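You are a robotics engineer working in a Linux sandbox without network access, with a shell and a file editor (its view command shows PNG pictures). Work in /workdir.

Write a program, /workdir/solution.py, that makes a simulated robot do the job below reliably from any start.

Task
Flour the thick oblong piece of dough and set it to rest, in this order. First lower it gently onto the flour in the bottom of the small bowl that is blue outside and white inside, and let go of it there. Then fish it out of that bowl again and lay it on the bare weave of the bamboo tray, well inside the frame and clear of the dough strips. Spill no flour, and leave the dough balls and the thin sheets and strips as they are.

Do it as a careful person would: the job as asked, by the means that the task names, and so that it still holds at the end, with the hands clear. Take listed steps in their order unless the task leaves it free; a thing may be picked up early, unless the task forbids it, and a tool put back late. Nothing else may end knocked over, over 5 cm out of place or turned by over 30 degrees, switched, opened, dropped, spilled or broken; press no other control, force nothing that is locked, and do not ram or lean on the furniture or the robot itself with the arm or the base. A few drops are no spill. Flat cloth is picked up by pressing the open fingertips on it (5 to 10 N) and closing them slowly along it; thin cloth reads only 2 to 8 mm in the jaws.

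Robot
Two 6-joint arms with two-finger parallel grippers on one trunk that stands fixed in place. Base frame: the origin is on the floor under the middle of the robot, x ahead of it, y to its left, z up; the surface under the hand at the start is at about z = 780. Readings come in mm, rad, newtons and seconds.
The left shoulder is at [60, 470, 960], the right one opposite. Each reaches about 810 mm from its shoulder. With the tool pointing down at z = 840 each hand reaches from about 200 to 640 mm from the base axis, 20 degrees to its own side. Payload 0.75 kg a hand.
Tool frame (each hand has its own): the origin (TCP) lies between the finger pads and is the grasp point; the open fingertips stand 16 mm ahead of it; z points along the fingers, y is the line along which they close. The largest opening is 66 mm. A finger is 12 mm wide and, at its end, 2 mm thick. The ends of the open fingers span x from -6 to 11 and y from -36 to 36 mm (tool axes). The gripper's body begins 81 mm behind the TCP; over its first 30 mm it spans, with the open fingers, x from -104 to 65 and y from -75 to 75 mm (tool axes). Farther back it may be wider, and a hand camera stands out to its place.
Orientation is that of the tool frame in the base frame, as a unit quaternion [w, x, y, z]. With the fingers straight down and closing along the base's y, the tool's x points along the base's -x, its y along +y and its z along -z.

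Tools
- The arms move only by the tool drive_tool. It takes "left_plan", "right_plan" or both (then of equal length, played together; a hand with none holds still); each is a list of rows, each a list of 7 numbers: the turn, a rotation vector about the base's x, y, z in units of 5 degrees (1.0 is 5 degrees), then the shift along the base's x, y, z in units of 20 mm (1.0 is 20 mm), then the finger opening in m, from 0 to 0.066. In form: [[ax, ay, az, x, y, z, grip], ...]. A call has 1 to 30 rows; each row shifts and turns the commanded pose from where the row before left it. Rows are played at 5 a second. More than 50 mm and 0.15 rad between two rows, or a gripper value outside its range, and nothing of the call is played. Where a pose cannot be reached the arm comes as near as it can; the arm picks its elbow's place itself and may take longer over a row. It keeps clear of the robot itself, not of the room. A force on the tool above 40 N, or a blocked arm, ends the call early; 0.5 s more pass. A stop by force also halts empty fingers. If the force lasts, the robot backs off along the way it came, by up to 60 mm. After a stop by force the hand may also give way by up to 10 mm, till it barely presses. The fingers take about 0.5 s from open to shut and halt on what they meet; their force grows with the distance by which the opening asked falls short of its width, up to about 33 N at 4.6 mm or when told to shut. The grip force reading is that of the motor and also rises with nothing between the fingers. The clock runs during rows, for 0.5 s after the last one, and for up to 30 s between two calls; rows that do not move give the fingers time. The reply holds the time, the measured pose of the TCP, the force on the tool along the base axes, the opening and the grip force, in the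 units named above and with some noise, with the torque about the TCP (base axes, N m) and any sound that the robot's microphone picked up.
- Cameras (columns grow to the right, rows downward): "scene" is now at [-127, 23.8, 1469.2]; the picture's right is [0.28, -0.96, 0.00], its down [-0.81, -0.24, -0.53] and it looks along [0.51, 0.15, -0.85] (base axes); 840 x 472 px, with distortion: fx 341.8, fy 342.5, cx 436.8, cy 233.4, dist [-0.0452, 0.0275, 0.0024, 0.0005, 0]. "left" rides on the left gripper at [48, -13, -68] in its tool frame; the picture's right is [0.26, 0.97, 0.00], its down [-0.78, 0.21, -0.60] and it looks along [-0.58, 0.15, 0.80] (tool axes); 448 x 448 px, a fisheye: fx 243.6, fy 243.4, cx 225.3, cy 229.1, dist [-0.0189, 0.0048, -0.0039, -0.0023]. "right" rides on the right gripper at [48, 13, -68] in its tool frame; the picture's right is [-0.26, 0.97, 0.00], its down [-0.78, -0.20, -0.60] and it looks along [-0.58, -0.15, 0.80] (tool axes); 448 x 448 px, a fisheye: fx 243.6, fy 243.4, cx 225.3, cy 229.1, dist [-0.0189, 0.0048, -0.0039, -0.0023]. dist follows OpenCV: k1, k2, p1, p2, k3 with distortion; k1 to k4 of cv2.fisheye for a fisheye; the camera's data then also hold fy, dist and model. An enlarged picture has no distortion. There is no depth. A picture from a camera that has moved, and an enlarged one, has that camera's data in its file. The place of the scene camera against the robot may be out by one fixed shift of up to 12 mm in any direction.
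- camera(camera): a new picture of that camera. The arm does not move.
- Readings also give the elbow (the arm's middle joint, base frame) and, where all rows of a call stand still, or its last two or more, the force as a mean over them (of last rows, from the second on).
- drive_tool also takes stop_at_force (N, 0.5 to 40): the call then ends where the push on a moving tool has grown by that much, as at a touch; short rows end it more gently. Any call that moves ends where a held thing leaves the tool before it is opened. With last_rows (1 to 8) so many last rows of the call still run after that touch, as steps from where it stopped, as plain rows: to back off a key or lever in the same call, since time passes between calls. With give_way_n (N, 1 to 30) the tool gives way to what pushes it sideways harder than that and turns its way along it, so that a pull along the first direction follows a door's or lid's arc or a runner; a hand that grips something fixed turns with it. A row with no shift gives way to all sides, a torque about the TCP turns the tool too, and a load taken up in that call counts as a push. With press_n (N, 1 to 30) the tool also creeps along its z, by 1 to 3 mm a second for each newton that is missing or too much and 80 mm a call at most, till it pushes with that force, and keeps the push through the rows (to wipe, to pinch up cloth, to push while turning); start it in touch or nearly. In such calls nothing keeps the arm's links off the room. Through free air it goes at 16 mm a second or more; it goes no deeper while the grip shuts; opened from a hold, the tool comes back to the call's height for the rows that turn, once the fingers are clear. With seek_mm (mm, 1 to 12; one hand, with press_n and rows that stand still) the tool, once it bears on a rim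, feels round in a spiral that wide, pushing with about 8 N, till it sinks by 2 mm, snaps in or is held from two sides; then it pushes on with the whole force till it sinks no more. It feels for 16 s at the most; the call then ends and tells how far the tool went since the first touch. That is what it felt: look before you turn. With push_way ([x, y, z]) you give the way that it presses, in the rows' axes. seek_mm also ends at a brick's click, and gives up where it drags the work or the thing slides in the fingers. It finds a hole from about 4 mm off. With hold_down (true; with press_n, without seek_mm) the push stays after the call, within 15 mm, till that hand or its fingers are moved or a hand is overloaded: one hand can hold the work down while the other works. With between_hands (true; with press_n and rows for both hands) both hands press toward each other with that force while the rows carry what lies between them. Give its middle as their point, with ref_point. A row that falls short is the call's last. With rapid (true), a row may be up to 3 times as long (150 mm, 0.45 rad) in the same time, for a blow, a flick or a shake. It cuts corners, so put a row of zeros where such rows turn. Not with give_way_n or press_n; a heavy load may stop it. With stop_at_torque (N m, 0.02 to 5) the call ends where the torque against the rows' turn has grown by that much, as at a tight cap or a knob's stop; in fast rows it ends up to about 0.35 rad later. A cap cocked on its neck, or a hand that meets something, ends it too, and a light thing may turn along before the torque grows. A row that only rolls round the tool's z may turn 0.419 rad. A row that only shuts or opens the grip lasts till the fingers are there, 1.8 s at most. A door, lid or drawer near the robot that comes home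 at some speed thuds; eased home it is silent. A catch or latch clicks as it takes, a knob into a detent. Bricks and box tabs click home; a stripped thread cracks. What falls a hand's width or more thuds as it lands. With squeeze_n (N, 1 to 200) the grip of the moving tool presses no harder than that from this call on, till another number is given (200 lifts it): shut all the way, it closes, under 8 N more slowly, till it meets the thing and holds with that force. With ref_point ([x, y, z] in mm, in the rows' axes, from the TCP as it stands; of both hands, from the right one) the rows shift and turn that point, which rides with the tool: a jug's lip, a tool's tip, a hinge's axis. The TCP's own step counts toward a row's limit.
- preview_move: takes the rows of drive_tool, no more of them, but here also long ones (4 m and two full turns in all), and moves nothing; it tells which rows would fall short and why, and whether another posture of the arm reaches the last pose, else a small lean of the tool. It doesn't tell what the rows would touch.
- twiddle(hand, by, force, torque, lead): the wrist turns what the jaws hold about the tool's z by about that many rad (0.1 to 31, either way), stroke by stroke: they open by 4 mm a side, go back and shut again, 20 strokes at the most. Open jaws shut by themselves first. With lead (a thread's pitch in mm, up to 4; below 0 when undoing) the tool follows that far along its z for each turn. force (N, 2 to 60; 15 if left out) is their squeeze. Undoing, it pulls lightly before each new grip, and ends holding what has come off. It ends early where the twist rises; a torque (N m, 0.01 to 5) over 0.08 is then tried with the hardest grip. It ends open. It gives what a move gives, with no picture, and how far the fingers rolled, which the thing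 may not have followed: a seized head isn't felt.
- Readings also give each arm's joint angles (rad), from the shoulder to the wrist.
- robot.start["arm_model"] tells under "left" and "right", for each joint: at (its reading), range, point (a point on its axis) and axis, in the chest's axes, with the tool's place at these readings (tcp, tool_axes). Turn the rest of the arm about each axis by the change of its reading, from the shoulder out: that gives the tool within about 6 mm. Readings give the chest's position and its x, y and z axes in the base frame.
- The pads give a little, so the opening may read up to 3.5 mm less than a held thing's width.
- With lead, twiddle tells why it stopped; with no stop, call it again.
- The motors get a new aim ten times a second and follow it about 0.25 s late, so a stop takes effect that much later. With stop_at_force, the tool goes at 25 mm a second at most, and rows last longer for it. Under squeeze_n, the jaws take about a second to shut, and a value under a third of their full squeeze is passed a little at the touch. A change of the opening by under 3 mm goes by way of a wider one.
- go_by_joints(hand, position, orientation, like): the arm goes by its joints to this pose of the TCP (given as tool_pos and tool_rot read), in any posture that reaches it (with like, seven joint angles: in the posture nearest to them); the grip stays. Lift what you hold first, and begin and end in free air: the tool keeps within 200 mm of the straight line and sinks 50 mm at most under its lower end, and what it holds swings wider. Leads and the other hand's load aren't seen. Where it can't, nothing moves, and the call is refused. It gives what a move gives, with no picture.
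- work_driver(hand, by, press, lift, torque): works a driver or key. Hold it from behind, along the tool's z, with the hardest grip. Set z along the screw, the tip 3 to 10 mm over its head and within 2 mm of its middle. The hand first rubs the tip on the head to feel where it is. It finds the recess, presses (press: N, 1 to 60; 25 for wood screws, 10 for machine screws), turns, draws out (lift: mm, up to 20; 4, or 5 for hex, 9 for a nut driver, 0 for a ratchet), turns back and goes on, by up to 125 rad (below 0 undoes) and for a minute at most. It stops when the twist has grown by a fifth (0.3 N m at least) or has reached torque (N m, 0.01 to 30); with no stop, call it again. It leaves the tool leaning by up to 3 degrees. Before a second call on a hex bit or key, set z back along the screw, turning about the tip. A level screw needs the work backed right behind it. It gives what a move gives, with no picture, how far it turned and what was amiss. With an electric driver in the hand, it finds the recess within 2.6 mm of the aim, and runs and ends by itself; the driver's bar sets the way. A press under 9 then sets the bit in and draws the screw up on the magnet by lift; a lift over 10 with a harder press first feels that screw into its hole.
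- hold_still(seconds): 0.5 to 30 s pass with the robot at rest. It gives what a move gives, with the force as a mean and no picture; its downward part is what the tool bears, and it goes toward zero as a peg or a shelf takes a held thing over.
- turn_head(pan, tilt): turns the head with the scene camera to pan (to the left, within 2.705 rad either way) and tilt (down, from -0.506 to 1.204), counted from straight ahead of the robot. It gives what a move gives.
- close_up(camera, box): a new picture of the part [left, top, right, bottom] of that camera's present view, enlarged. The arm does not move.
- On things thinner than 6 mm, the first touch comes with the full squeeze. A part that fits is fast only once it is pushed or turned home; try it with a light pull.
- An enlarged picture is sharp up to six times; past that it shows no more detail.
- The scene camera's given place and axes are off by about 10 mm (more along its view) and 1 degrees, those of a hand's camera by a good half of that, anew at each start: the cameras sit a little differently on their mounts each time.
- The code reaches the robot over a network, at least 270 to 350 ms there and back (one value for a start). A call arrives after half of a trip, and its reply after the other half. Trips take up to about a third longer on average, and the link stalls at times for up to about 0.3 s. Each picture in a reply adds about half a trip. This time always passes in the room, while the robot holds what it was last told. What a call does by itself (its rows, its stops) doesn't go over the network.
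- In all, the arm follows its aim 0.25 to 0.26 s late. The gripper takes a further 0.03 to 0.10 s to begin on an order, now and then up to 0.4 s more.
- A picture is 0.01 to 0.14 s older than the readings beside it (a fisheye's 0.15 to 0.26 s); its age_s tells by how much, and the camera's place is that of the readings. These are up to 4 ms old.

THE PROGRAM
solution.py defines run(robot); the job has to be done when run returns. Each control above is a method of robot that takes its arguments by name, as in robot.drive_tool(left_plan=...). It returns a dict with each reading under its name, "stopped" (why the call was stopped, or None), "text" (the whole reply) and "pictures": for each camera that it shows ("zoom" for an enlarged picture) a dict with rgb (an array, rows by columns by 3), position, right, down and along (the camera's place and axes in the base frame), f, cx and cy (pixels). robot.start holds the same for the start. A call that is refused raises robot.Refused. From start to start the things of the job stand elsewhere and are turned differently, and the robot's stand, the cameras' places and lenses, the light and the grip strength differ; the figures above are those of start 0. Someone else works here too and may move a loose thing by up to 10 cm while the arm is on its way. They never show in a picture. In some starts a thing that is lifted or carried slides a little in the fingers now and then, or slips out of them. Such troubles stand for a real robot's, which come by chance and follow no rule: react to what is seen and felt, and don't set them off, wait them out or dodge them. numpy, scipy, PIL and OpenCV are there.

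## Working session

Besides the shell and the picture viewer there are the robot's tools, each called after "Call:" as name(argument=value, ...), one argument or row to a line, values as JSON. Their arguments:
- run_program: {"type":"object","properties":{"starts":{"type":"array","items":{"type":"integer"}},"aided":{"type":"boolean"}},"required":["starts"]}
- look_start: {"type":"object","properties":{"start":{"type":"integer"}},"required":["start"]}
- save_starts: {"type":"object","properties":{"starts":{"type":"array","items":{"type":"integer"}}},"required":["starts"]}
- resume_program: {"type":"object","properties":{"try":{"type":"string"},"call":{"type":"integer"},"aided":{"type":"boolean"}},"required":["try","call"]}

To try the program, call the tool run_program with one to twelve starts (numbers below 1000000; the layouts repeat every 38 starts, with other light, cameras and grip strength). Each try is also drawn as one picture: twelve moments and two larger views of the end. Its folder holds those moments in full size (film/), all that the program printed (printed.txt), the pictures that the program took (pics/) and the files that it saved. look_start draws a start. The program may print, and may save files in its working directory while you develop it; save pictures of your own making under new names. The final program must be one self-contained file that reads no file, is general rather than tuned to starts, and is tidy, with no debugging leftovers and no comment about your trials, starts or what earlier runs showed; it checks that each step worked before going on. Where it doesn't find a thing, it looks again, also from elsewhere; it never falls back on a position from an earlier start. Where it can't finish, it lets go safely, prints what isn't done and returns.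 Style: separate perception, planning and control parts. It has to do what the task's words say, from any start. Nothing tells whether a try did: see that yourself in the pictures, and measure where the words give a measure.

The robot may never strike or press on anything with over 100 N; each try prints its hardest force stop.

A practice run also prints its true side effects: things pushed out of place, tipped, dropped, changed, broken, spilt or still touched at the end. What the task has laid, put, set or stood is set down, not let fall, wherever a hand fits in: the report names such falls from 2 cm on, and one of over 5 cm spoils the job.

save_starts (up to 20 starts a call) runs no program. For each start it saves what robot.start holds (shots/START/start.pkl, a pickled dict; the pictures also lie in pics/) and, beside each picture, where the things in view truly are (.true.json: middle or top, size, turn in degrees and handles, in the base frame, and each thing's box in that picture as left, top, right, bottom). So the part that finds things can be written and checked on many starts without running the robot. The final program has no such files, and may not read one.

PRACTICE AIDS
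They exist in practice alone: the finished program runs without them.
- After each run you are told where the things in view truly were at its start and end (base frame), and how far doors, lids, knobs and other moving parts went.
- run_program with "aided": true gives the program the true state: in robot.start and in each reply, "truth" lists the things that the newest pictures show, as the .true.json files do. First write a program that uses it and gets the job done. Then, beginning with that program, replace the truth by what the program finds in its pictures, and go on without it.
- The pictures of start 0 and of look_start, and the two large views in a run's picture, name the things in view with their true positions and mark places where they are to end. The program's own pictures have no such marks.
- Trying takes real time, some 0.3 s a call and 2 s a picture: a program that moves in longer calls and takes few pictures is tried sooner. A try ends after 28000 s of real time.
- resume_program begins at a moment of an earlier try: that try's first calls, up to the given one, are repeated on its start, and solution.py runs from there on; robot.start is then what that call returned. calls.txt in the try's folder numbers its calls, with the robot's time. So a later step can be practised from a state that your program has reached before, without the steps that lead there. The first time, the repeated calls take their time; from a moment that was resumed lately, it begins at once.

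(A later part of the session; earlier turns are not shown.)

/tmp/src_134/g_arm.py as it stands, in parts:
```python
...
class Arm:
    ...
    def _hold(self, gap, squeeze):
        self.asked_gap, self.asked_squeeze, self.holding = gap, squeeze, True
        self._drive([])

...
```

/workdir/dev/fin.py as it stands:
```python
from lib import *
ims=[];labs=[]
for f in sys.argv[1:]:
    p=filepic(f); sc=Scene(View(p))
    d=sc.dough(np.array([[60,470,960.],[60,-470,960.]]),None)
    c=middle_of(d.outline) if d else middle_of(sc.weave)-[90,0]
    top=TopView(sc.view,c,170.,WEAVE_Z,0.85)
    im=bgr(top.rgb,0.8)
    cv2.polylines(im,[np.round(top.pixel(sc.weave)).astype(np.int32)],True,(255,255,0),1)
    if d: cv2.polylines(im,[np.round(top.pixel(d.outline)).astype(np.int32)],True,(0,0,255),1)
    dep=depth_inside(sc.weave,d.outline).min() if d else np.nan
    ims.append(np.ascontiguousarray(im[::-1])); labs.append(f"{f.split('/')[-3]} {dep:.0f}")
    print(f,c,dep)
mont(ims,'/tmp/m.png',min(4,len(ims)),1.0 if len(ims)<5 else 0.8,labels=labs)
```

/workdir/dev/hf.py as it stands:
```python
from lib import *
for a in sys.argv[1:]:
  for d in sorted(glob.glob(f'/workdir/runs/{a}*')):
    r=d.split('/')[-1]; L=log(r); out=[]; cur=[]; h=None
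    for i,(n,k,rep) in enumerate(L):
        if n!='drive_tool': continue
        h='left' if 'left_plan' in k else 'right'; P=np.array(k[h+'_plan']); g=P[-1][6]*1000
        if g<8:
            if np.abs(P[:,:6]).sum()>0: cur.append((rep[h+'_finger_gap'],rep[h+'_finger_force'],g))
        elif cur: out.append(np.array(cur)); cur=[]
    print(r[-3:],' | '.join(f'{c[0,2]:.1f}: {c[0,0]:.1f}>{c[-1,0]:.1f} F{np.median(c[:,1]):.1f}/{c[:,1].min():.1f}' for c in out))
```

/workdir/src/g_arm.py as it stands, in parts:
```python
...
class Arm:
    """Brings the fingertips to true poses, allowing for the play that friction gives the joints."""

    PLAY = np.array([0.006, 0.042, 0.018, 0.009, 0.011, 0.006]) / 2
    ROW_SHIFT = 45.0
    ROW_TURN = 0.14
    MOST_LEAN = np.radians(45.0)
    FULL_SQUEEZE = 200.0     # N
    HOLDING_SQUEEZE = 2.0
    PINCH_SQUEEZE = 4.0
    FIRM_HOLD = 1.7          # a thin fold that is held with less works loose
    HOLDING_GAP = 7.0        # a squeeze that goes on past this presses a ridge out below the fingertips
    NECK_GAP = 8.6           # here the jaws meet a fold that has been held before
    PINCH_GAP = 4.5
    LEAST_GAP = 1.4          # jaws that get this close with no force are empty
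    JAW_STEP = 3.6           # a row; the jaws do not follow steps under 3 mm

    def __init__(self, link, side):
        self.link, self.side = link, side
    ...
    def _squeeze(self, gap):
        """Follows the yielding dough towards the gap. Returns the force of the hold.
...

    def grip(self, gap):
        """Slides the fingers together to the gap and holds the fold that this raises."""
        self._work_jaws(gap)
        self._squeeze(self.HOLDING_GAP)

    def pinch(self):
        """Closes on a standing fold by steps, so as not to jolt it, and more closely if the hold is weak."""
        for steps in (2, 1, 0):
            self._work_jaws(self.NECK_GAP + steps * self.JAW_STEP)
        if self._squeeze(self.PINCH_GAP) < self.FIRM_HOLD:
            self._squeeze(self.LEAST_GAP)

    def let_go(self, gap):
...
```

Call:
run_program(
  starts=[1027,1035,1039,1050,1051,1052,1053,1054,1055,1056,1057,1058],
)

```text
start 1027: the program ran to its end; ended at 207 s after 114 calls; force stops 0; side effects: none; picture: runs/157_start1027/film.png
truly, at the start (base frame, mm): flattened dough piece middle [427.0, -215.0, 784.0]; cereal bowl middle [280.0, 116.0, 814.0], turned -58.0 degrees; bamboo tray middle [742.0, 454.0, 796.0], turned 89.0 degrees; floury dough bowl middle [608.0, 58.0, 827.0], turned -90.0 degrees; dough lump middle [616.0, 74.0, 827.0]; purple spatula middle [522.0, -296.0, 784.0], turned -151.0 degrees; rested dough strip middle [609.0, 483.0, 791.0], its own corners [[688.0, 466.0, 790.0], [688.0, 493.0, 791.0], [531.0, 499.0, 791.0], [530.0, 472.0, 791.0]], 100% lying open; rested dough strip middle [621.0, 520.0, 791.0], its own corners [[709.0, 504.0, 790.0], [709.0, 535.0, 791.0], [532.0, 536.0, 791.0], [533.0, 505.0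, 791.0]], 100% lying open; rested dough strip middle [606.0, 559.0, 791.0], its own corners [[681.0, 544.0, 790.0], [681.0, 570.0, 790.0], [532.0, 573.0, 790.0], [532.0, 547.0, 790.0]], 100% lying open
truly, at the end (base frame, mm): flattened dough piece middle [629.0, 380.0, 797.0]; cereal bowl middle [280.0, 116.0, 814.0], turned -58.0 degrees; bamboo tray middle [742.0, 454.0, 796.0], turned 89.0 degrees; pasta machine crank middle [503.0, -495.0, 871.0], turned to -0.0 degrees (shut 0.0, open 360.0); left wide noodle roller middle [563.0, -600.0, 887.0], turned to 0.0 degrees (shut 0.0, open 360.0); right wide noodle roller middle [562.0, -617.0, 887.0], turned to 0.0 degrees (shut 0.0, open 360.0); plain roller middle [566.0, -548.0, 880.0], turned to -0.0 degrees (shut 0.0, open 360.0); left fine noodle roller middle [561.0, -635.0, 887.0], turned to 0.0 degrees (shut 0.0, open 360.0); right fine noodle roller middle [560.0, -652.0, 887.0], turned to 0.0 degrees (shut 0.0, open 360.0); thickness dial middle [668.0, -536.0, 880.0], turned to 45.0 degrees (shut 0.0, open 270.0); rested dough strip middle [606.0, 559.0, 791.0], its own corners [[681.0, 544.0, 790.0], [681.0, 570.0, 790.0], [532.0, 573.0, 790.0], [532.0, 547.0, 790.0]], 100% lying open; rested dough strip middle [609.0, 483.0, 791.0], its own corners [[688.0, 466.0, 790.0], [688.0, 493.0, 791.0], [531.0, 499.0, 791.0], [530.0, 472.0, 791.0]], 100% lying open; rested dough strip middle [618.0, 597.0, 791.0], its own corners [[700.0, 577.0, 791.0], [701.0, 606.0, 791.0], [536.0, 615.0, 790.0], [535.0, 586.0, 791.0]], 100% lying open; rested dough strip middle [621.0, 520.0, 791.0], its own corners [[709.0, 504.0, 790.0], [709.0, 535.0, 791.0], [532.0, 536.0, 791.0], [533.0, 505.0, 791.0]], 100% lying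 open
truly, parts that move: pasta machine crank turns from 0 (shut) to 360 (open) degrees: -0 at the start, -0 to -0 on the way, -0 at the end; right fine noodle roller turns from 0 (shut) to 360 (open) degrees: 0 at the start, 0 to 0 on the way, 0 at the end; thickness dial turns from 0 (shut) to 270 (open) degrees: 45 at the start, 45 to 45 on the way, 45 at the end; left wide noodle roller turns from 0 (shut) to 360 (open) degrees: 0 at the start, 0 to 0 on the way, 0 at the end; right wide noodle roller turns from 0 (shut) to 360 (open) degrees: 0 at the start, 0 to 0 on the way, 0 at the end; plain roller turns from 0 (shut) to 360 (open) degrees: -0 at the start, -0 to -0 on the way, -0 at the end; left fine noodle roller turns from 0 (shut) to 360 (open) degrees: 0 at the start, 0 to 0 on the way, 0 at the end

start 1035: the program ran to its end; ended at 214 s after 116 calls; force stops 0; side effects: none; picture: runs/157_start1035/film.png
truly, at the start (base frame, mm): flattened dough piece middle [427.0, -265.0, 784.0]; cereal bowl middle [322.0, 58.0, 814.0], turned -89.0 degrees; bamboo tray middle [730.0, 373.0, 796.0], turned -90.0 degrees; floury dough bowl middle [608.0, 8.0, 827.0], turned -90.0 degrees; dough lump middle [616.0, 24.0, 827.0]; purple spatula middle [522.0, -346.0, 784.0], turned -151.0 degrees
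truly, at the end (base frame, mm): flattened dough piece middle [660.0, 418.0, 797.0]; cereal bowl middle [322.0, 58.0, 814.0], turned -89.0 degrees; bamboo tray middle [730.0, 373.0, 796.0], turned -90.0 degrees; pasta machine crank middle [503.0, -545.0, 871.0], turned to -0.0 degrees (shut 0.0, open 360.0); plain roller middle [566.0, -598.0, 880.0], turned to -0.0 degrees (shut 0.0, open 360.0); left wide noodle roller middle [563.0, -649.0, 887.0], turned to 0.0 degrees (shut 0.0, open 360.0); right wide noodle roller middle [562.0, -666.0, 887.0], turned to 0.0 degrees (shut 0.0, open 360.0); left fine noodle roller middle [561.0, -685.0, 887.0], turned to 0.0 degrees (shut 0.0, open 360.0); right fine noodle roller middle [560.0, -702.0, 887.0], turned to 0.0 degrees (shut 0.0, open 360.0); thickness dial middle [668.0, -586.0, 880.0], turned to 45.0 degrees (shut 0.0, open 270.0); purple spatula middle [522.0, -346.0, 784.0], turned -151.0 degrees
truly, parts that move: pasta machine crank turns from 0 (shut) to 360 (open) degrees: -0 at the start, -0 to -0 on the way, -0 at the end; thickness dial turns from 0 (shut) to 270 (open) degrees: 45 at the start, 45 to 45 on the way, 45 at the end; plain roller turns from 0 (shut) to 360 (open) degrees: -0 at the start, -0 to -0 on the way, -0 at the end; right wide noodle roller turns from 0 (shut) to 360 (open) degrees: 0 at the start, 0 to 0 on the way, 0 at the end; right fine noodle roller turns from 0 (shut) to 360 (open) degrees: 0 at the start, 0 to 0 on the way, 0 at the end; left wide noodle roller turns from 0 (shut) to 360 (open) degrees: 0 at the start, 0 to 0 on the way, 0 at the end; left fine noodle roller turns from 0 (shut) to 360 (open) degrees: 0 at the start, 0 to 0 on the way, 0 at the end

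start 1039: the program ran to its end; ended at 230 s after 123 calls; force stops 0; side effects: none; picture: runs/157_start1039/film.png
truly, at the start (base frame, mm): flattened dough piece middle [477.0, -265.0, 784.0]; cereal bowl middle [412.0, -47.0, 814.0], turned 131.0 degrees; bamboo tray middle [780.0, 373.0, 796.0], turned -90.0 degrees; floury dough bowl middle [658.0, 8.0, 827.0], turned -90.0 degrees; dough lump middle [666.0, 24.0, 827.0]; purple spatula middle [572.0, -346.0, 784.0], turned -151.0 degrees
truly, at the end (base frame, mm): flattened dough piece middle [685.0, 454.0, 799.0]; cereal bowl middle [412.0, -47.0, 814.0], turned 131.0 degrees; bamboo tray middle [780.0, 373.0, 796.0], turned -90.0 degrees; pasta machine crank middle [553.0, -545.0, 871.0], turned to -0.0 degrees (shut 0.0, open 360.0); plain roller middle [616.0, -598.0, 880.0], turned to -0.0 degrees (shut 0.0, open 360.0); left wide noodle roller middle [613.0, -649.0, 887.0], turned to 0.0 degrees (shut 0.0, open 360.0); right wide noodle roller middle [612.0, -666.0, 887.0], turned to 0.0 degrees (shut 0.0, open 360.0); left fine noodle roller middle [611.0, -685.0, 887.0], turned to 0.0 degrees (shut 0.0, open 360.0); right fine noodle roller middle [610.0, -702.0, 887.0], turned to 0.0 degrees (shut 0.0, open 360.0)
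truly, parts that move: pasta machine crank turns from 0 (shut) to 360 (open) degrees: -0 at the start, -0 to -0 on the way, -0 at the end; plain roller turns from 0 (shut) to 360 (open) degrees: -0 at the start, -0 to -0 on the way, -0 at the end; left wide noodle roller turns from 0 (shut) to 360 (open) degrees: 0 at the start, 0 to 0 on the way, 0 at the end; right wide noodle roller turns from 0 (shut) to 360 (open) degrees: 0 at the start, 0 to 0 on the way, 0 at the end; right fine noodle roller turns from 0 (shut) to 360 (open) degrees: 0 at the start, 0 to 0 on the way, 0 at the end; thickness dial turns from 0 (shut) to 270 (open) degrees: 45 at the start, 45 to 45 on the way, 45 at the end; kitchen scale tare button slides from 0 (shut) to 2 (open) mm: -0 at the start, -0 to -0 on the way, -0 at the end; left fine noodle roller turns from 0 (shut) to 360 (open) degrees: 0 at the start, 0 to 0 on the way, 0 at the end

start 1050: the program ran to its end; ended at 251 s after 137 calls; force stops 0; side effects: none; picture: runs/157_start1050/film.png
truly, at the start (base frame, mm): flattened dough piece middle [427.0, -215.0, 784.0]; cereal bowl middle [376.0, 146.0, 814.0], turned -96.0 degrees; bamboo tray middle [730.0, 422.0, 796.0], turned -90.0 degrees; dough lump middle [616.0, 74.0, 827.0]; floury dough bowl middle [608.0, 58.0, 827.0], turned -90.0 degrees; purple spatula middle [522.0, -296.0, 784.0], turned -151.0 degrees
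truly, at the end (base frame, mm): flattened dough piece middle [665.0, 458.0, 798.0]; cereal bowl middle [376.0, 146.0, 814.0], turned -96.0 degrees; bamboo tray middle [730.0, 422.0, 796.0], turned -90.0 degrees; pasta machine crank middle [503.0, -495.0, 871.0], turned to -0.0 degrees (shut 0.0, open 360.0); left wide noodle roller middle [563.0, -600.0, 887.0], turned to 0.0 degrees (shut 0.0, open 360.0); right wide noodle roller middle [562.0, -617.0, 887.0], turned to 0.0 degrees (shut 0.0, open 360.0); plain roller middle [566.0, -548.0, 880.0], turned to -0.0 degrees (shut 0.0, open 360.0); left fine noodle roller middle [561.0, -635.0, 887.0], turned to 0.0 degrees (shut 0.0, open 360.0); right fine noodle roller middle [560.0, -652.0, 887.0], turned to 0.0 degrees (shut 0.0, open 360.0); thickness dial middle [668.0, -536.0, 880.0], turned to 45.0 degrees (shut 0.0, open 270.0)
truly, parts that move: pasta machine crank turns from 0 (shut) to 360 (open) degrees: -0 at the start, -0 to -0 on the way, -0 at the end; right wide noodle roller turns from 0 (shut) to 360 (open) degrees: 0 at the start, 0 to 0 on the way, 0 at the end; plain roller turns from 0 (shut) to 360 (open) degrees: -0 at the start, -0 to -0 on the way, -0 at the end; right fine noodle roller turns from 0 (shut) to 360 (open) degrees: 0 at the start, 0 to 0 on the way, 0 at the end; thickness dial turns from 0 (shut) to 270 (open) degrees: 45 at the start, 45 to 45 on the way, 45 at the end; left wide noodle roller turns from 0 (shut) to 360 (open) degrees: 0 at the start, 0 to 0 on the way, 0 at the end; left fine noodle roller turns from 0 (shut) to 360 (open) degrees: 0 at the start, 0 to 0 on the way, 0 at the end

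start 1051: the program ran to its end; ended at 249 s after 137 calls; force stops 0; side effects: none; picture: runs/157_start1051/film.png
truly, at the start (base frame, mm): flattened dough piece middle [427.0, -215.0, 784.0]; cereal bowl middle [347.0, 143.0, 814.0], turned -83.0 degrees; bamboo tray middle [683.0, 469.0, 796.0], turned -89.0 degrees; floury dough bowl middle [608.0, 58.0, 827.0], turned -90.0 degrees; dough lump middle [616.0, 74.0, 827.0]; purple spatula middle [522.0, -296.0, 784.0], turned -151.0 degrees
truly, at the end (base frame, mm): flattened dough piece middle [623.0, 505.0, 798.0]; cereal bowl middle [347.0, 143.0, 814.0], turned -83.0 degrees; bamboo tray middle [683.0, 469.0, 796.0], turned -89.0 degrees; pasta machine crank middle [503.0, -495.0, 871.0], turned to -0.0 degrees (shut 0.0, open 360.0); left wide noodle roller middle [563.0, -600.0, 887.0], turned to 0.0 degrees (shut 0.0, open 360.0); right wide noodle roller middle [562.0, -617.0, 887.0], turned to 0.0 degrees (shut 0.0, open 360.0); left fine noodle roller middle [561.0, -635.0, 887.0], turned to 0.0 degrees (shut 0.0, open 360.0); plain roller middle [566.0, -548.0, 880.0], turned to -0.0 degrees (shut 0.0, open 360.0); right fine noodle roller middle [560.0, -652.0, 887.0], turned to 0.0 degrees (shut 0.0, open 360.0); thickness dial middle [668.0, -536.0, 880.0], turned to 45.0 degrees (shut 0.0, open 270.0)
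truly, parts that move: pasta machine crank turns from 0 (shut) to 360 (open) degrees: -0 at the start, -0 to -0 on the way, -0 at the end; right wide noodle roller turns from 0 (shut) to 360 (open) degrees: 0 at the start, 0 to 0 on the way, 0 at the end; left fine noodle roller turns from 0 (shut) to 360 (open) degrees: 0 at the start, 0 to 0 on the way, 0 at the end; plain roller turns from 0 (shut) to 360 (open) degrees: -0 at the start, -0 to -0 on the way, -0 at the end; right fine noodle roller turns from 0 (shut) to 360 (open) degrees: 0 at the start, 0 to 0 on the way, 0 at the end; thickness dial turns from 0 (shut) to 270 (open) degrees: 45 at the start, 45 to 45 on the way, 45 at the end; left wide noodle roller turns from 0 (shut) to 360 (open) degrees: 0 at the start, 0 to 0 on the way, 0 at the end; kitchen scale tare button slides from 0 (shut) to 2 (open) mm: -0 at the start, -0 to -0 on the way, -0 at the end

start 1052: the program ran to its end; ended at 253 s after 139 calls; force stops 0; side effects: none; picture: runs/157_start1052/film.png
truly, at the start (base frame, mm): flattened dough piece middle [427.0, -215.0, 784.0]; cereal bowl middle [366.0, 116.0, 814.0], turned -90.0 degrees; bamboo tray middle [748.0, 445.0, 796.0], turned -92.0 degrees; floury dough bowl middle [608.0, 58.0, 827.0], turned -90.0 degrees; dough lump middle [616.0, 74.0, 827.0]; purple spatula middle [522.0, -296.0, 784.0], turned -151.0 degrees
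truly, at the end (base frame, mm): flattened dough piece middle [686.0, 455.0, 797.0]; cereal bowl middle [366.0, 116.0, 814.0], turned -90.0 degrees; bamboo tray middle [748.0, 445.0, 796.0], turned -92.0 degrees; pasta machine crank middle [503.0, -495.0, 871.0], turned to -0.0 degrees (shut 0.0, open 360.0); left wide noodle roller middle [563.0, -600.0, 887.0], turned to 0.0 degrees (shut 0.0, open 360.0); right wide noodle roller middle [562.0, -617.0, 887.0], turned to 0.0 degrees (shut 0.0, open 360.0); plain roller middle [566.0, -548.0, 880.0], turned to -0.0 degrees (shut 0.0, open 360.0); left fine noodle roller middle [561.0, -635.0, 887.0], turned to 0.0 degrees (shut 0.0, open 360.0); right fine noodle roller middle [560.0, -652.0, 887.0], turned to 0.0 degrees (shut 0.0, open 360.0); thickness dial middle [668.0, -536.0, 880.0], turned to 45.0 degrees (shut 0.0, open 270.0)
truly, parts that move: pasta machine crank turns from 0 (shut) to 360 (open) degrees: -0 at the start, -0 to -0 on the way, -0 at the end; plain roller turns from 0 (shut) to 360 (open) degrees: -0 at the start, -0 to -0 on the way, -0 at the end; right fine noodle roller turns from 0 (shut) to 360 (open) degrees: 0 at the start, 0 to 0 on the way, 0 at the end; thickness dial turns from 0 (shut) to 270 (open) degrees: 45 at the start, 45 to 45 on the way, 45 at the end; left wide noodle roller turns from 0 (shut) to 360 (open) degrees: 0 at the start, 0 to 0 on the way, 0 at the end; right wide noodle roller turns from 0 (shut) to 360 (open) degrees: 0 at the start, 0 to 0 on the way, 0 at the end; left fine noodle roller turns from 0 (shut) to 360 (open) degrees: 0 at the start, 0 to 0 on the way, 0 at the end; kitchen scale tare button slides from 0 (shut) to 2 (open) mm: -0 at the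 start, -0 to -0 on the way, -0 at the end

start 1053: the program ran to its end; ended at 205 s after 111 calls; force stops 0; side effects: none; picture: runs/157_start1053/film.png
truly, at the start (base frame, mm): flattened dough piece middle [427.0, -215.0, 784.0]; cereal bowl middle [285.0, 135.0, 814.0], turned -121.0 degrees; bamboo tray middle [653.0, 408.0, 796.0], turned -90.0 degrees; floury dough bowl middle [608.0, 58.0, 827.0], turned -90.0 degrees; dough lump middle [616.0, 74.0, 827.0]; purple spatula middle [522.0, -296.0, 784.0], turned -151.0 degrees
truly, at the end (base frame, mm): flattened dough piece middle [582.0, 445.0, 797.0]; cereal bowl middle [285.0, 135.0, 814.0], turned -121.0 degrees; bamboo tray middle [653.0, 408.0, 796.0], turned -90.0 degrees; pasta machine crank middle [503.0, -495.0, 871.0], turned to -0.0 degrees (shut 0.0, open 360.0); left wide noodle roller middle [563.0, -599.0, 887.0], turned to 0.0 degrees (shut 0.0, open 360.0); right wide noodle roller middle [562.0, -616.0, 887.0], turned to 0.0 degrees (shut 0.0, open 360.0); plain roller middle [566.0, -548.0, 880.0], turned to -0.0 degrees (shut 0.0, open 360.0); left fine noodle roller middle [561.0, -635.0, 887.0], turned to 0.0 degrees (shut 0.0, open 360.0); right fine noodle roller middle [560.0, -652.0, 887.0], turned to 0.0 degrees (shut 0.0, open 360.0); thickness dial middle [668.0, -536.0, 880.0], turned to 45.0 degrees (shut 0.0, open 270.0)
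truly, parts that move: pasta machine crank turns from 0 (shut) to 360 (open) degrees: -0 at the start, -0 to -0 on the way, -0 at the end; left wide noodle roller turns from 0 (shut) to 360 (open) degrees: 0 at the start, 0 to 0 on the way, 0 at the end; right wide noodle roller turns from 0 (shut) to 360 (open) degrees: 0 at the start, 0 to 0 on the way, 0 at the end; plain roller turns from 0 (shut) to 360 (open) degrees: -0 at the start, -0 to -0 on the way, -0 at the end; left fine noodle roller turns from 0 (shut) to 360 (open) degrees: 0 at the start, 0 to 0 on the way, 0 at the end; right fine noodle roller turns from 0 (shut) to 360 (open) degrees: 0 at the start, 0 to 0 on the way, 0 at the end; thickness dial turns from 0 (shut) to 270 (open) degrees: 45 at the start, 45 to 45 on the way, 45 at the end

start 1054: the program ran to its end; ended at 209 s after 115 calls; force stops 0; side effects: none; picture: runs/157_start1054/film.png
truly, at the start (base frame, mm): flattened dough piece middle [477.0, -215.0, 784.0]; cereal bowl middle [356.0, -31.0, 814.0], turned -36.0 degrees; bamboo tray middle [738.0, 454.0, 796.0], turned 83.0 degrees; purple spatula middle [572.0, -296.0, 784.0], turned -151.0 degrees; floury dough bowl middle [658.0, 58.0, 827.0], turned -90.0 degrees; dough lump middle [666.0, 74.0, 827.0]
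truly, at the end (base frame, mm): flattened dough piece middle [631.0, 392.0, 799.0]; cereal bowl middle [356.0, -31.0, 814.0], turned -36.0 degrees; bamboo tray middle [738.0, 454.0, 796.0], turned 83.0 degrees; pasta machine crank middle [553.0, -495.0, 871.0], turned to -0.0 degrees (shut 0.0, open 360.0); left wide noodle roller middle [613.0, -599.0, 887.0], turned to 0.0 degrees (shut 0.0, open 360.0); right wide noodle roller middle [612.0, -616.0, 887.0], turned to 0.0 degrees (shut 0.0, open 360.0); plain roller middle [616.0, -548.0, 880.0], turned to -0.0 degrees (shut 0.0, open 360.0); left fine noodle roller middle [611.0, -635.0, 887.0], turned to 0.0 degrees (shut 0.0, open 360.0); right fine noodle roller middle [610.0, -652.0, 887.0], turned to 0.0 degrees (shut 0.0, open 360.0); rested dough strip middle [615.0, 573.0, 791.0], its own corners [[687.0, 550.0, 790.0], [690.0, 576.0, 790.0], [543.0, 596.0, 790.0], [540.0, 570.0, 790.0]], 100% lying open; rested dough strip middle [609.0, 498.0, 791.0], its own corners [[685.0, 472.0, 790.0], [689.0, 499.0, 791.0], [533.0, 522.0, 791.0], [529.0, 496.0, 791.0]], 100% lying open; rested dough strip middle [625.0, 534.0, 791.0], its own corners [[711.0, 508.0, 790.0], [714.0, 539.0, 791.0], [539.0, 559.0, 791.0], [535.0, 528.0, 791.0]], 100% lying open; rested dough strip middle [631.0, 610.0, 791.0], its own corners [[710.0, 581.0, 791.0], [714.0, 610.0, 791.0], [551.0, 637.0, 790.0], [547.0, 609.0, 791.0]], 100% lying open; thickness dial middle [718.0, -536.0, 880.0], turned to 45.0 degrees (shut 0.0, open 270.0)
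truly, parts that move: pasta machine crank turns from 0 (shut) to 360 (open) degrees: -0 at the start, -0 to -0 on the way, -0 at the end; right wide noodle roller turns from 0 (shut) to 360 (open) degrees: 0 at the start, 0 to 0 on the way, 0 at the end; plain roller turns from 0 (shut) to 360 (open) degrees: -0 at the start, -0 to -0 on the way, -0 at the end; left fine noodle roller turns from 0 (shut) to 360 (open) degrees: 0 at the start, 0 to 0 on the way, 0 at the end; right fine noodle roller turns from 0 (shut) to 360 (open) degrees: 0 at the start, 0 to 0 on the way, 0 at the end; left wide noodle roller turns from 0 (shut) to 360 (open) degrees: 0 at the start, 0 to 0 on the way, 0 at the end; thickness dial turns from 0 (shut) to 270 (open) degrees: 45 at the start, 45 to 45 on the way, 45 at the end

start 1055: the program ran to its end; ended at 210 s after 111 calls; force stops 0; side effects: none; picture: runs/157_start1055/film.png
truly, at the start (base frame, mm): flattened dough piece middle [427.0, -215.0, 784.0]; cereal bowl middle [302.0, 90.0, 814.0], turned 20.0 degrees; bamboo tray middle [730.0, 422.0, 796.0], turned -90.0 degrees; dough lump middle [616.0, 74.0, 827.0]; floury dough bowl middle [608.0, 58.0, 827.0], turned -90.0 degrees
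truly, at the end (base frame, mm): flattened dough piece middle [666.0, 458.0, 797.0]; cereal bowl middle [302.0, 90.0, 814.0], turned 20.0 degrees; bamboo tray middle [730.0, 422.0, 796.0], turned -90.0 degrees; pasta machine crank middle [503.0, -495.0, 871.0], turned to -0.0 degrees (shut 0.0, open 360.0); left wide noodle roller middle [563.0, -600.0, 887.0], turned to 0.0 degrees (shut 0.0, open 360.0); right wide noodle roller middle [562.0, -617.0, 887.0], turned to 0.0 degrees (shut 0.0, open 360.0); plain roller middle [566.0, -548.0, 880.0], turned to -0.0 degrees (shut 0.0, open 360.0); left fine noodle roller middle [561.0, -635.0, 887.0], turned to 0.0 degrees (shut 0.0, open 360.0); right fine noodle roller middle [560.0, -652.0, 887.0], turned to 0.0 degrees (shut 0.0, open 360.0); thickness dial middle [668.0, -536.0, 880.0], turned to 45.0 degrees (shut 0.0, open 270.0)
truly, parts that move: pasta machine crank turns from 0 (shut) to 360 (open) degrees: -0 at the start, -0 to -0 on the way, -0 at the end; plain roller turns from 0 (shut) to 360 (open) degrees: -0 at the start, -0 to -0 on the way, -0 at the end; left wide noodle roller turns from 0 (shut) to 360 (open) degrees: 0 at the start, 0 to 0 on the way, 0 at the end; right wide noodle roller turns from 0 (shut) to 360 (open) degrees: 0 at the start, 0 to 0 on the way, 0 at the end; right fine noodle roller turns from 0 (shut) to 360 (open) degrees: 0 at the start, 0 to 0 on the way, 0 at the end; thickness dial turns from 0 (shut) to 270 (open) degrees: 45 at the start, 45 to 45 on the way, 45 at the end; left fine noodle roller turns from 0 (shut) to 360 (open) degrees: 0 at the start, 0 to 0 on the way, 0 at the end

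start 1056: the program ran to its end; ended at 198 s after 106 calls; force stops 0; side effects: none; picture: runs/157_start1056/film.png
truly, at the start (base frame, mm): flattened dough piece middle [427.0, -215.0, 784.0]; cereal bowl middle [383.0, 21.0, 814.0], turned -5.0 degrees; bamboo tray middle [743.0, 440.0, 796.0], turned 86.0 degrees; purple spatula middle [522.0, -296.0, 784.0], turned -151.0 degrees; floury dough bowl middle [608.0, 58.0, 827.0], turned -90.0 degrees
truly, at the end (base frame, mm): flattened dough piece middle [626.0, 376.0, 797.0]; cereal bowl middle [383.0, 21.0, 814.0], turned -5.0 degrees; bamboo tray middle [743.0, 440.0, 796.0], turned 86.0 degrees; pasta machine crank middle [503.0, -495.0, 871.0], turned to -0.0 degrees (shut 0.0, open 360.0); left wide noodle roller middle [563.0, -600.0, 887.0], turned to 0.0 degrees (shut 0.0, open 360.0); right wide noodle roller middle [562.0, -617.0, 887.0], turned to 0.0 degrees (shut 0.0, open 360.0); plain roller middle [566.0, -548.0, 880.0], turned to -0.0 degrees (shut 0.0, open 360.0); left fine noodle roller middle [561.0, -635.0, 887.0], turned to 0.0 degrees (shut 0.0, open 360.0); right fine noodle roller middle [560.0, -652.0, 887.0], turned to 0.0 degrees (shut 0.0, open 360.0); thickness dial middle [668.0, -536.0, 880.0], turned to 45.0 degrees (shut 0.0, open 270.0); rested dough strip middle [613.0, 551.0, 791.0], its own corners [[686.0, 533.0, 790.0], [688.0, 558.0, 790.0], [539.0, 569.0, 790.0], [538.0, 543.0, 790.0]], 100% lying open; rested dough strip middle [612.0, 475.0, 791.0], its own corners [[689.0, 454.0, 790.0], [691.0, 481.0, 791.0], [534.0, 495.0, 791.0], [532.0, 468.0, 791.0]], 100% lying open; rested dough strip middle [626.0, 589.0, 791.0], its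 own corners [[707.0, 565.0, 791.0], [710.0, 594.0, 791.0], [545.0, 611.0, 790.0], [542.0, 582.0, 791.0]], 100% lying open; rested dough strip middle [625.0, 512.0, 791.0], its own corners [[713.0, 492.0, 790.0], [714.0, 523.0, 791.0], [537.0, 532.0, 791.0], [536.0, 501.0, 791.0]], 100% lying open
truly, parts that move: pasta machine crank turns from 0 (shut) to 360 (open) degrees: -0 at the start, -0 to -0 on the way, -0 at the end; left wide noodle roller turns from 0 (shut) to 360 (open) degrees: 0 at the start, 0 to 0 on the way, 0 at the end; right wide noodle roller turns from 0 (shut) to 360 (open) degrees: 0 at the start, 0 to 0 on the way, 0 at the end; plain roller turns from 0 (shut) to 360 (open) degrees: -0 at the start, -0 to -0 on the way, -0 at the end; left fine noodle roller turns from 0 (shut) to 360 (open) degrees: 0 at the start, 0 to 0 on the way, 0 at the end; right fine noodle roller turns from 0 (shut) to 360 (open) degrees: 0 at the start, 0 to 0 on the way, 0 at the end; thickness dial turns from 0 (shut) to 270 (open) degrees: 45 at the start, 45 to 45 on the way, 45 at the end

start 1057: the program ran to its end; ended at 203 s after 112 calls; force stops 0; side effects: none; picture: runs/157_start1057/film.png
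truly, at the start (base frame, mm): flattened dough piece middle [427.0, -215.0, 784.0]; cereal bowl middle [346.0, 119.0, 814.0], turned -57.0 degrees; bamboo tray middle [730.0, 422.0, 796.0], turned -90.0 degrees; floury dough bowl middle [608.0, 58.0, 827.0], turned -90.0 degrees; dough lump middle [616.0, 74.0, 827.0]; purple spatula middle [522.0, -296.0, 784.0], turned -151.0 degrees
truly, at the end (base frame, mm): flattened dough piece middle [669.0, 472.0, 797.0]; cereal bowl middle [346.0, 119.0, 814.0], turned -57.0 degrees; bamboo tray middle [730.0, 422.0, 796.0], turned -90.0 degrees; pasta machine crank middle [503.0, -495.0, 871.0], turned to -0.0 degrees (shut 0.0, open 360.0); left wide noodle roller middle [563.0, -600.0, 887.0], turned to 0.0 degrees (shut 0.0, open 360.0); right wide noodle roller middle [562.0, -617.0, 887.0], turned to 0.0 degrees (shut 0.0, open 360.0); plain roller middle [566.0, -548.0, 880.0], turned to -0.0 degrees (shut 0.0, open 360.0); left fine noodle roller middle [561.0, -635.0, 887.0], turned to 0.0 degrees (shut 0.0, open 360.0); right fine noodle roller middle [560.0, -652.0, 887.0], turned to 0.0 degrees (shut 0.0, open 360.0); thickness dial middle [668.0, -536.0, 880.0], turned to 45.0 degrees (shut 0.0, open 270.0)
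truly, parts that move: pasta machine crank turns from 0 (shut) to 360 (open) degrees: -0 at the start, -0 to -0 on the way, -0 at the end; right wide noodle roller turns from 0 (shut) to 360 (open) degrees: 0 at the start, 0 to 0 on the way, 0 at the end; plain roller turns from 0 (shut) to 360 (open) degrees: -0 at the start, -0 to -0 on the way, -0 at the end; thickness dial turns from 0 (shut) to 270 (open) degrees: 45 at the start, 45 to 45 on the way, 45 at the end; left wide noodle roller turns from 0 (shut) to 360 (open) degrees: 0 at the start, 0 to 0 on the way, 0 at the end; left fine noodle roller turns from 0 (shut) to 360 (open) degrees: 0 at the start, 0 to 0 on the way, 0 at the end; right fine noodle roller turns from 0 (shut) to 360 (open) degrees: 0 at the start, 0 to 0 on the way, 0 at the end

start 1058: the program ran to its end; ended at 210 s after 107 calls; force stops 0; side effects: none; picture: runs/157_start1058/film.png
truly, at the start (base frame, mm): flattened dough piece middle [427.0, -215.0, 784.0]; cereal bowl middle [290.0, 100.0, 814.0], turned -100.0 degrees; bamboo tray middle [755.0, 444.0, 796.0], turned -90.0 degrees; floury dough bowl middle [608.0, 58.0, 827.0], turned -90.0 degrees; dough lump middle [616.0, 74.0, 827.0]
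truly, at the end (base frame, mm): flattened dough piece middle [688.0, 475.0, 796.0]; cereal bowl middle [290.0, 100.0, 814.0], turned -100.0 degrees; bamboo tray middle [755.0, 444.0, 796.0], turned -90.0 degrees; pasta machine crank middle [503.0, -495.0, 871.0], turned to -0.0 degrees (shut 0.0, open 360.0); left wide noodle roller middle [563.0, -600.0, 887.0], turned to 0.0 degrees (shut 0.0, open 360.0); right wide noodle roller middle [562.0, -617.0, 887.0], turned to 0.0 degrees (shut 0.0, open 360.0); plain roller middle [566.0, -548.0, 880.0], turned to -0.0 degrees (shut 0.0, open 360.0); left fine noodle roller middle [561.0, -635.0, 887.0], turned to 0.0 degrees (shut 0.0, open 360.0); right fine noodle roller middle [560.0, -652.0, 887.0], turned to 0.0 degrees (shut 0.0, open 360.0); thickness dial middle [668.0, -536.0, 880.0], turned to 45.0 degrees (shut 0.0, open 270.0)
truly, parts that move: pasta machine crank turns from 0 (shut) to 360 (open) degrees: -0 at the start, -0 to -0 on the way, -0 at the end; left wide noodle roller turns from 0 (shut) to 360 (open) degrees: 0 at the start, 0 to 0 on the way, 0 at the end; right wide noodle roller turns from 0 (shut) to 360 (open) degrees: 0 at the start, 0 to 0 on the way, 0 at the end; plain roller turns from 0 (shut) to 360 (open) degrees: -0 at the start, -0 to -0 on the way, -0 at the end; right fine noodle roller turns from 0 (shut) to 360 (open) degrees: 0 at the start, 0 to 0 on the way, 0 at the end; thickness dial turns from 0 (shut) to 270 (open) degrees: 45 at the start, 45 to 45 on the way, 45 at the end; left fine noodle roller turns from 0 (shut) to 360 (open) degrees: 0 at the start, 0 to 0 on the way, 0 at the end
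```

```bash
cd /workdir/dev && cp -r ../src /tmp/src_157; grep -H -E "Looking|Not done|Traceback" ../runs/157_*/printed.txt | cut -c9-150; grep -c "^Done" ../runs/157_*/printed.txt | cut -d: -f2 | tr '\n' ' '; echo; python hf.py 157; for d in ../runs/157_*; do grep -E " (_relax|grip) " $d/printed.txt | head -2 | sed 's/^[^ ]* [^ ]* //' | tr '\n' ' '; echo; done; python fin.py $(for d in ../runs/157_*; do ls $d/pics/*_zoom.png | tail -1; done) | awk '{printf "%s %d; ", substr($1,18,4), $NF}'
```

```text
157_start1039/printed.txt:Looking again, since the bowl's rim does not show alike from all sides.
1 1 1 1 1 1 1 1 1 1 1 1 
027 7.0: 6.9>7.1 F2.4/1.5 | 4.5: 4.5>4.5 F2.3/1.9
035 7.0: 10.1>10.1 F1.9/1.3 | 4.5: 5.2>5.1 F2.2/1.4
039 7.0: 6.8>6.4 F3.0/2.5 | 1.4: 3.4>3.4 F3.2/2.9
050 7.0: 8.9>8.3 F2.3/1.8 | 7.0: 7.1>7.0 F2.5/2.1 | 4.5: 4.1>4.1 F1.9/1.5
051 7.0: 8.1>8.3 F2.5/2.1 | 7.0: 6.7>6.6 F2.6/1.9 | 1.4: 2.7>3.3 F3.5/3.2
052 7.0: 7.9>8.3 F2.2/1.5 | 7.0: 6.7>6.7 F1.9/1.4 | 4.5: 5.0>5.0 F3.2/2.5
053 7.0: 7.2>7.0 F2.2/1.4 | 4.5: 4.7>5.0 F1.8/1.3
054 7.0: 7.4>7.4 F1.4/0.6 | 4.5: 5.2>5.3 F2.2/1.6
055 7.0: 7.2>7.2 F2.1/1.5 | 1.4: 3.8>4.0 F3.5/3.2
056 7.0: 8.2>8.2 F2.1/1.8 | 4.5: 4.3>4.3 F3.0/2.3
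057 7.0: 8.5>8.3 F2.3/1.8 | 1.4: 4.2>4.2 F2.5/2.3
058 7.0: 6.8>6.8 F1.4/0.8 | 4.5: 4.8>4.7 F1.8/1.2
_relax [] [ 423.5 -211.7  779.1] F [-4. -3. -3.] gap 65.9 0.1 grip [14.] [ 424.3 -211.7  779.4] F [-1. -1. -0.] gap 6.9 3.0 
_relax [] [ 421.8 -257.9  779. ] F [ 6.  4. -3.] gap 66.1 0.0 grip [14.] [ 420.2 -258.7  779.1] F [ 4.  1. -0.] gap 10.2 1.9 
_relax [] [ 476.6 -256.8  783.5] F [ 3.  2. -4.] gap 65.9 0.1 grip [14.] [ 474.4 -257.8  783.9] F [-2. -2. -0.] gap 6.9 3.6 
_relax [] [ 422.9 -210.4  780.3] F [ 3.  3. -1.] gap 65.7 0.1 grip [14.] [ 423.1 -210.2  780.5] F [ 0.  1. -0.] gap 9.0 3.4 
_relax [] [ 422.4 -216.8  782.8] F [ 6.  5. -1.] gap 65.7 0.1 grip [14.] [ 421.5 -216.6  783.4] F [ 4.  3. -0.] gap 8.4 2.8 
_relax [] [ 422.4 -214.1  780.4] F [-2. -2.  1.] gap 66.1 0.0 grip [14.] [ 423.  -213.3  781. ] F [1. 2. 0.] gap 8.0 2.3 
_relax [] [ 424.2 -208.7  779.7] F [-5. -3.  0.] gap 65.7 0.0 grip [14.] [ 425.1 -208.6  780.7] F [-4. -4. -0.] gap 7.2 2.7 
_relax [] [ 480.1 -217.7  783.3] F [-7. -5. -3.] gap 65.8 0.0 grip [14.] [ 480.6 -216.1  784.4] F [4. 2. 1.] gap 7.4 2.0 
_relax [] [ 424.1 -204.5  781.6] F [-5. -3. -1.] gap 65.8 0.1 grip [14.] [ 425.8 -204.   783. ] F [-3. -4. -1.] gap 7.2 2.4 
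_relax [] [ 424.4 -213.4  780.8] F [-8. -5. -2.] gap 65.8 0.2 grip [14.] [ 426.3 -212.5  782.4] F [-2. -1. -0.] gap 8.3 2.5 
_relax [] [ 424.5 -206.4  779.7] F [14.  9.  2.] gap 65.5 0.2 grip [14.] [ 421.7 -207.7  779.4] F [-1. -0.  0.] gap 8.2 3.0 
_relax [] [ 429.4 -212.5  783.6] F [ 0.  1. -1.] gap 65.5 0.1 grip [14.] [ 427.9 -214.   783.5] F [-4. -4. -0.] gap 6.8 1.7 
1027 43; 1035 80; 1039 68; 1050 70; 1051 68; 1052 58; 1053 79; 1054 52; 1055 73; 1056 44; 1057 82; 1058 69; 
```

View /tmp/m.png

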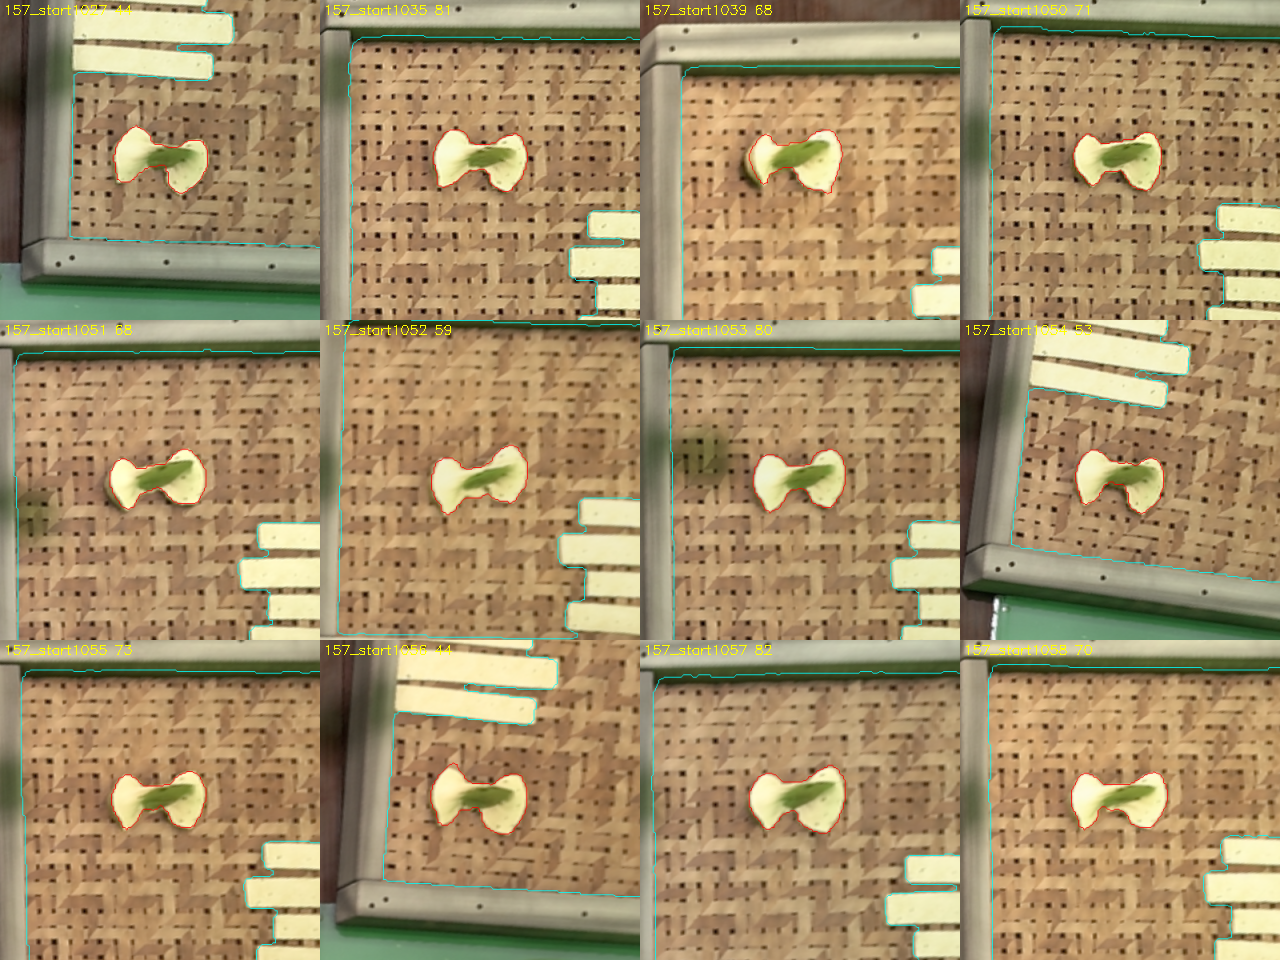

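```bash
cd /workdir && python - <<'E'
p='src/g_arm.py'; s=open(p).read()
def rep(a,b):
    global s
    assert s.count(a)==1,a
    s=s.replace(a,b)
rep('''    def grip(self, gap):
''','''    def _hold(self, gap):
        if self._squeeze(gap) < self.FIRM_HOLD:
            self._squeeze(self.LEAST_GAP)

    def grip(self, gap):
''')
rep("        self._squeeze(self.HOLDING_GAP)\n","        self._hold(self.HOLDING_GAP)\n")
rep('''        if self._squeeze(self.PINCH_GAP) < self.FIRM_HOLD:
            self._squeeze(self.LEAST_GAP)
''','''        self._hold(self.PINCH_GAP)
''')
rep("so as not to jolt it, and more closely if the hold is weak.","so as not to jolt it, and holds it.")
rep("# a thin fold that is held with less works loose","# a fold that is held with less may work loose")
s=s.replace("PINCH_SQUEEZE","CLOSING_SQUEEZE")
open(p,'w').write(s)
E
dev/build.sh final && awk 'length>120' solution.py && cp solution.py /tmp/final_158.py && diff /tmp/final_135.py solution.py
```

```text
1388 solution.py
773c773,774
<     PINCH_SQUEEZE = 4.0
---
>     CLOSING_SQUEEZE = 4.0
>     FIRM_HOLD = 1.7          # a fold that is held with less may work loose
776,777c777,778
<     PINCH_GAP = 4.5          # jaws that get this close with no force are empty
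<     LEAST_GAP = 3.0
---
>     PINCH_GAP = 4.5
>     LEAST_GAP = 1.4          # jaws that get this close with no force are empty
818c819
<         return self.gap < self.asked_gap + 1 and self._reading("finger_force") < 0.45
---
>         return self.gap < self.asked_gap + 2 and self._reading("finger_force") < 0.45
886c887
<         if self.asked_gap <= self.PINCH_GAP:
---
>         if self.asked_gap <= self.LEAST_GAP:
934,936c935,949
<     def _hold(self, gap, squeeze):
<         self.asked_gap, self.asked_squeeze, self.holding = gap, squeeze, True
<         self._drive([])
---
>     def _squeeze(self, gap):
>         """Follows the yielding dough towards the gap. Returns the force of the hold.
> 
>         The jaws follow by jerks, so the squeeze is eased before the dough leaves the ground.
>         """
>         self.asked_gap, self.holding, forces = gap, True, []
>         for squeeze in (self.CLOSING_SQUEEZE, self.CLOSING_SQUEEZE, self.HOLDING_SQUEEZE):
>             self.asked_squeeze = squeeze
>             self._drive([])
>             forces.append(self._reading("finger_force"))
>         return np.mean(forces[1:])
> 
>     def _hold(self, gap):
>         if self._squeeze(gap) < self.FIRM_HOLD:
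>             self._squeeze(self.LEAST_GAP)
939c952
<         """Slides the fingers together to the gap, then holds with a light squeeze."""
---
>         """Slides the fingers together to the gap and holds the fold that this raises."""
941c954
<         self._hold(self.HOLDING_GAP, self.HOLDING_SQUEEZE)
---
>         self._hold(self.HOLDING_GAP)
944,947c957
<         """Closes on a standing fold by steps, so as not to jolt it, then follows the yielding dough with a squeeze.
< 
<         The jaws follow by jerks, so the squeeze is eased before the dough leaves the ground.
<         """
---
>         """Closes on a standing fold by steps, so as not to jolt it, and holds it."""
950,951c960
<         for squeeze in (self.PINCH_SQUEEZE, self.PINCH_SQUEEZE, self.HOLDING_SQUEEZE):
<             self._hold(self.PINCH_GAP, squeeze)
---
>         self._hold(self.PINCH_GAP)
973c982,983
<         self.sink(1.0 - pressed)
---
>         self.sink(-pressed)
>         self._relax()
974a985,990
> 
>     def _relax(self):
>         """Takes each joint's aim back to where the joint is, so that the hand stays put and presses on nothing."""
>         ahead = self.kinematics.forward(self._joints())[2] @ self.lead
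>         self.lead = np.zeros(6)
>         self._drive(self._rows(-ahead[:3], -ahead[3:] / self.kinematics.LEVER))
```

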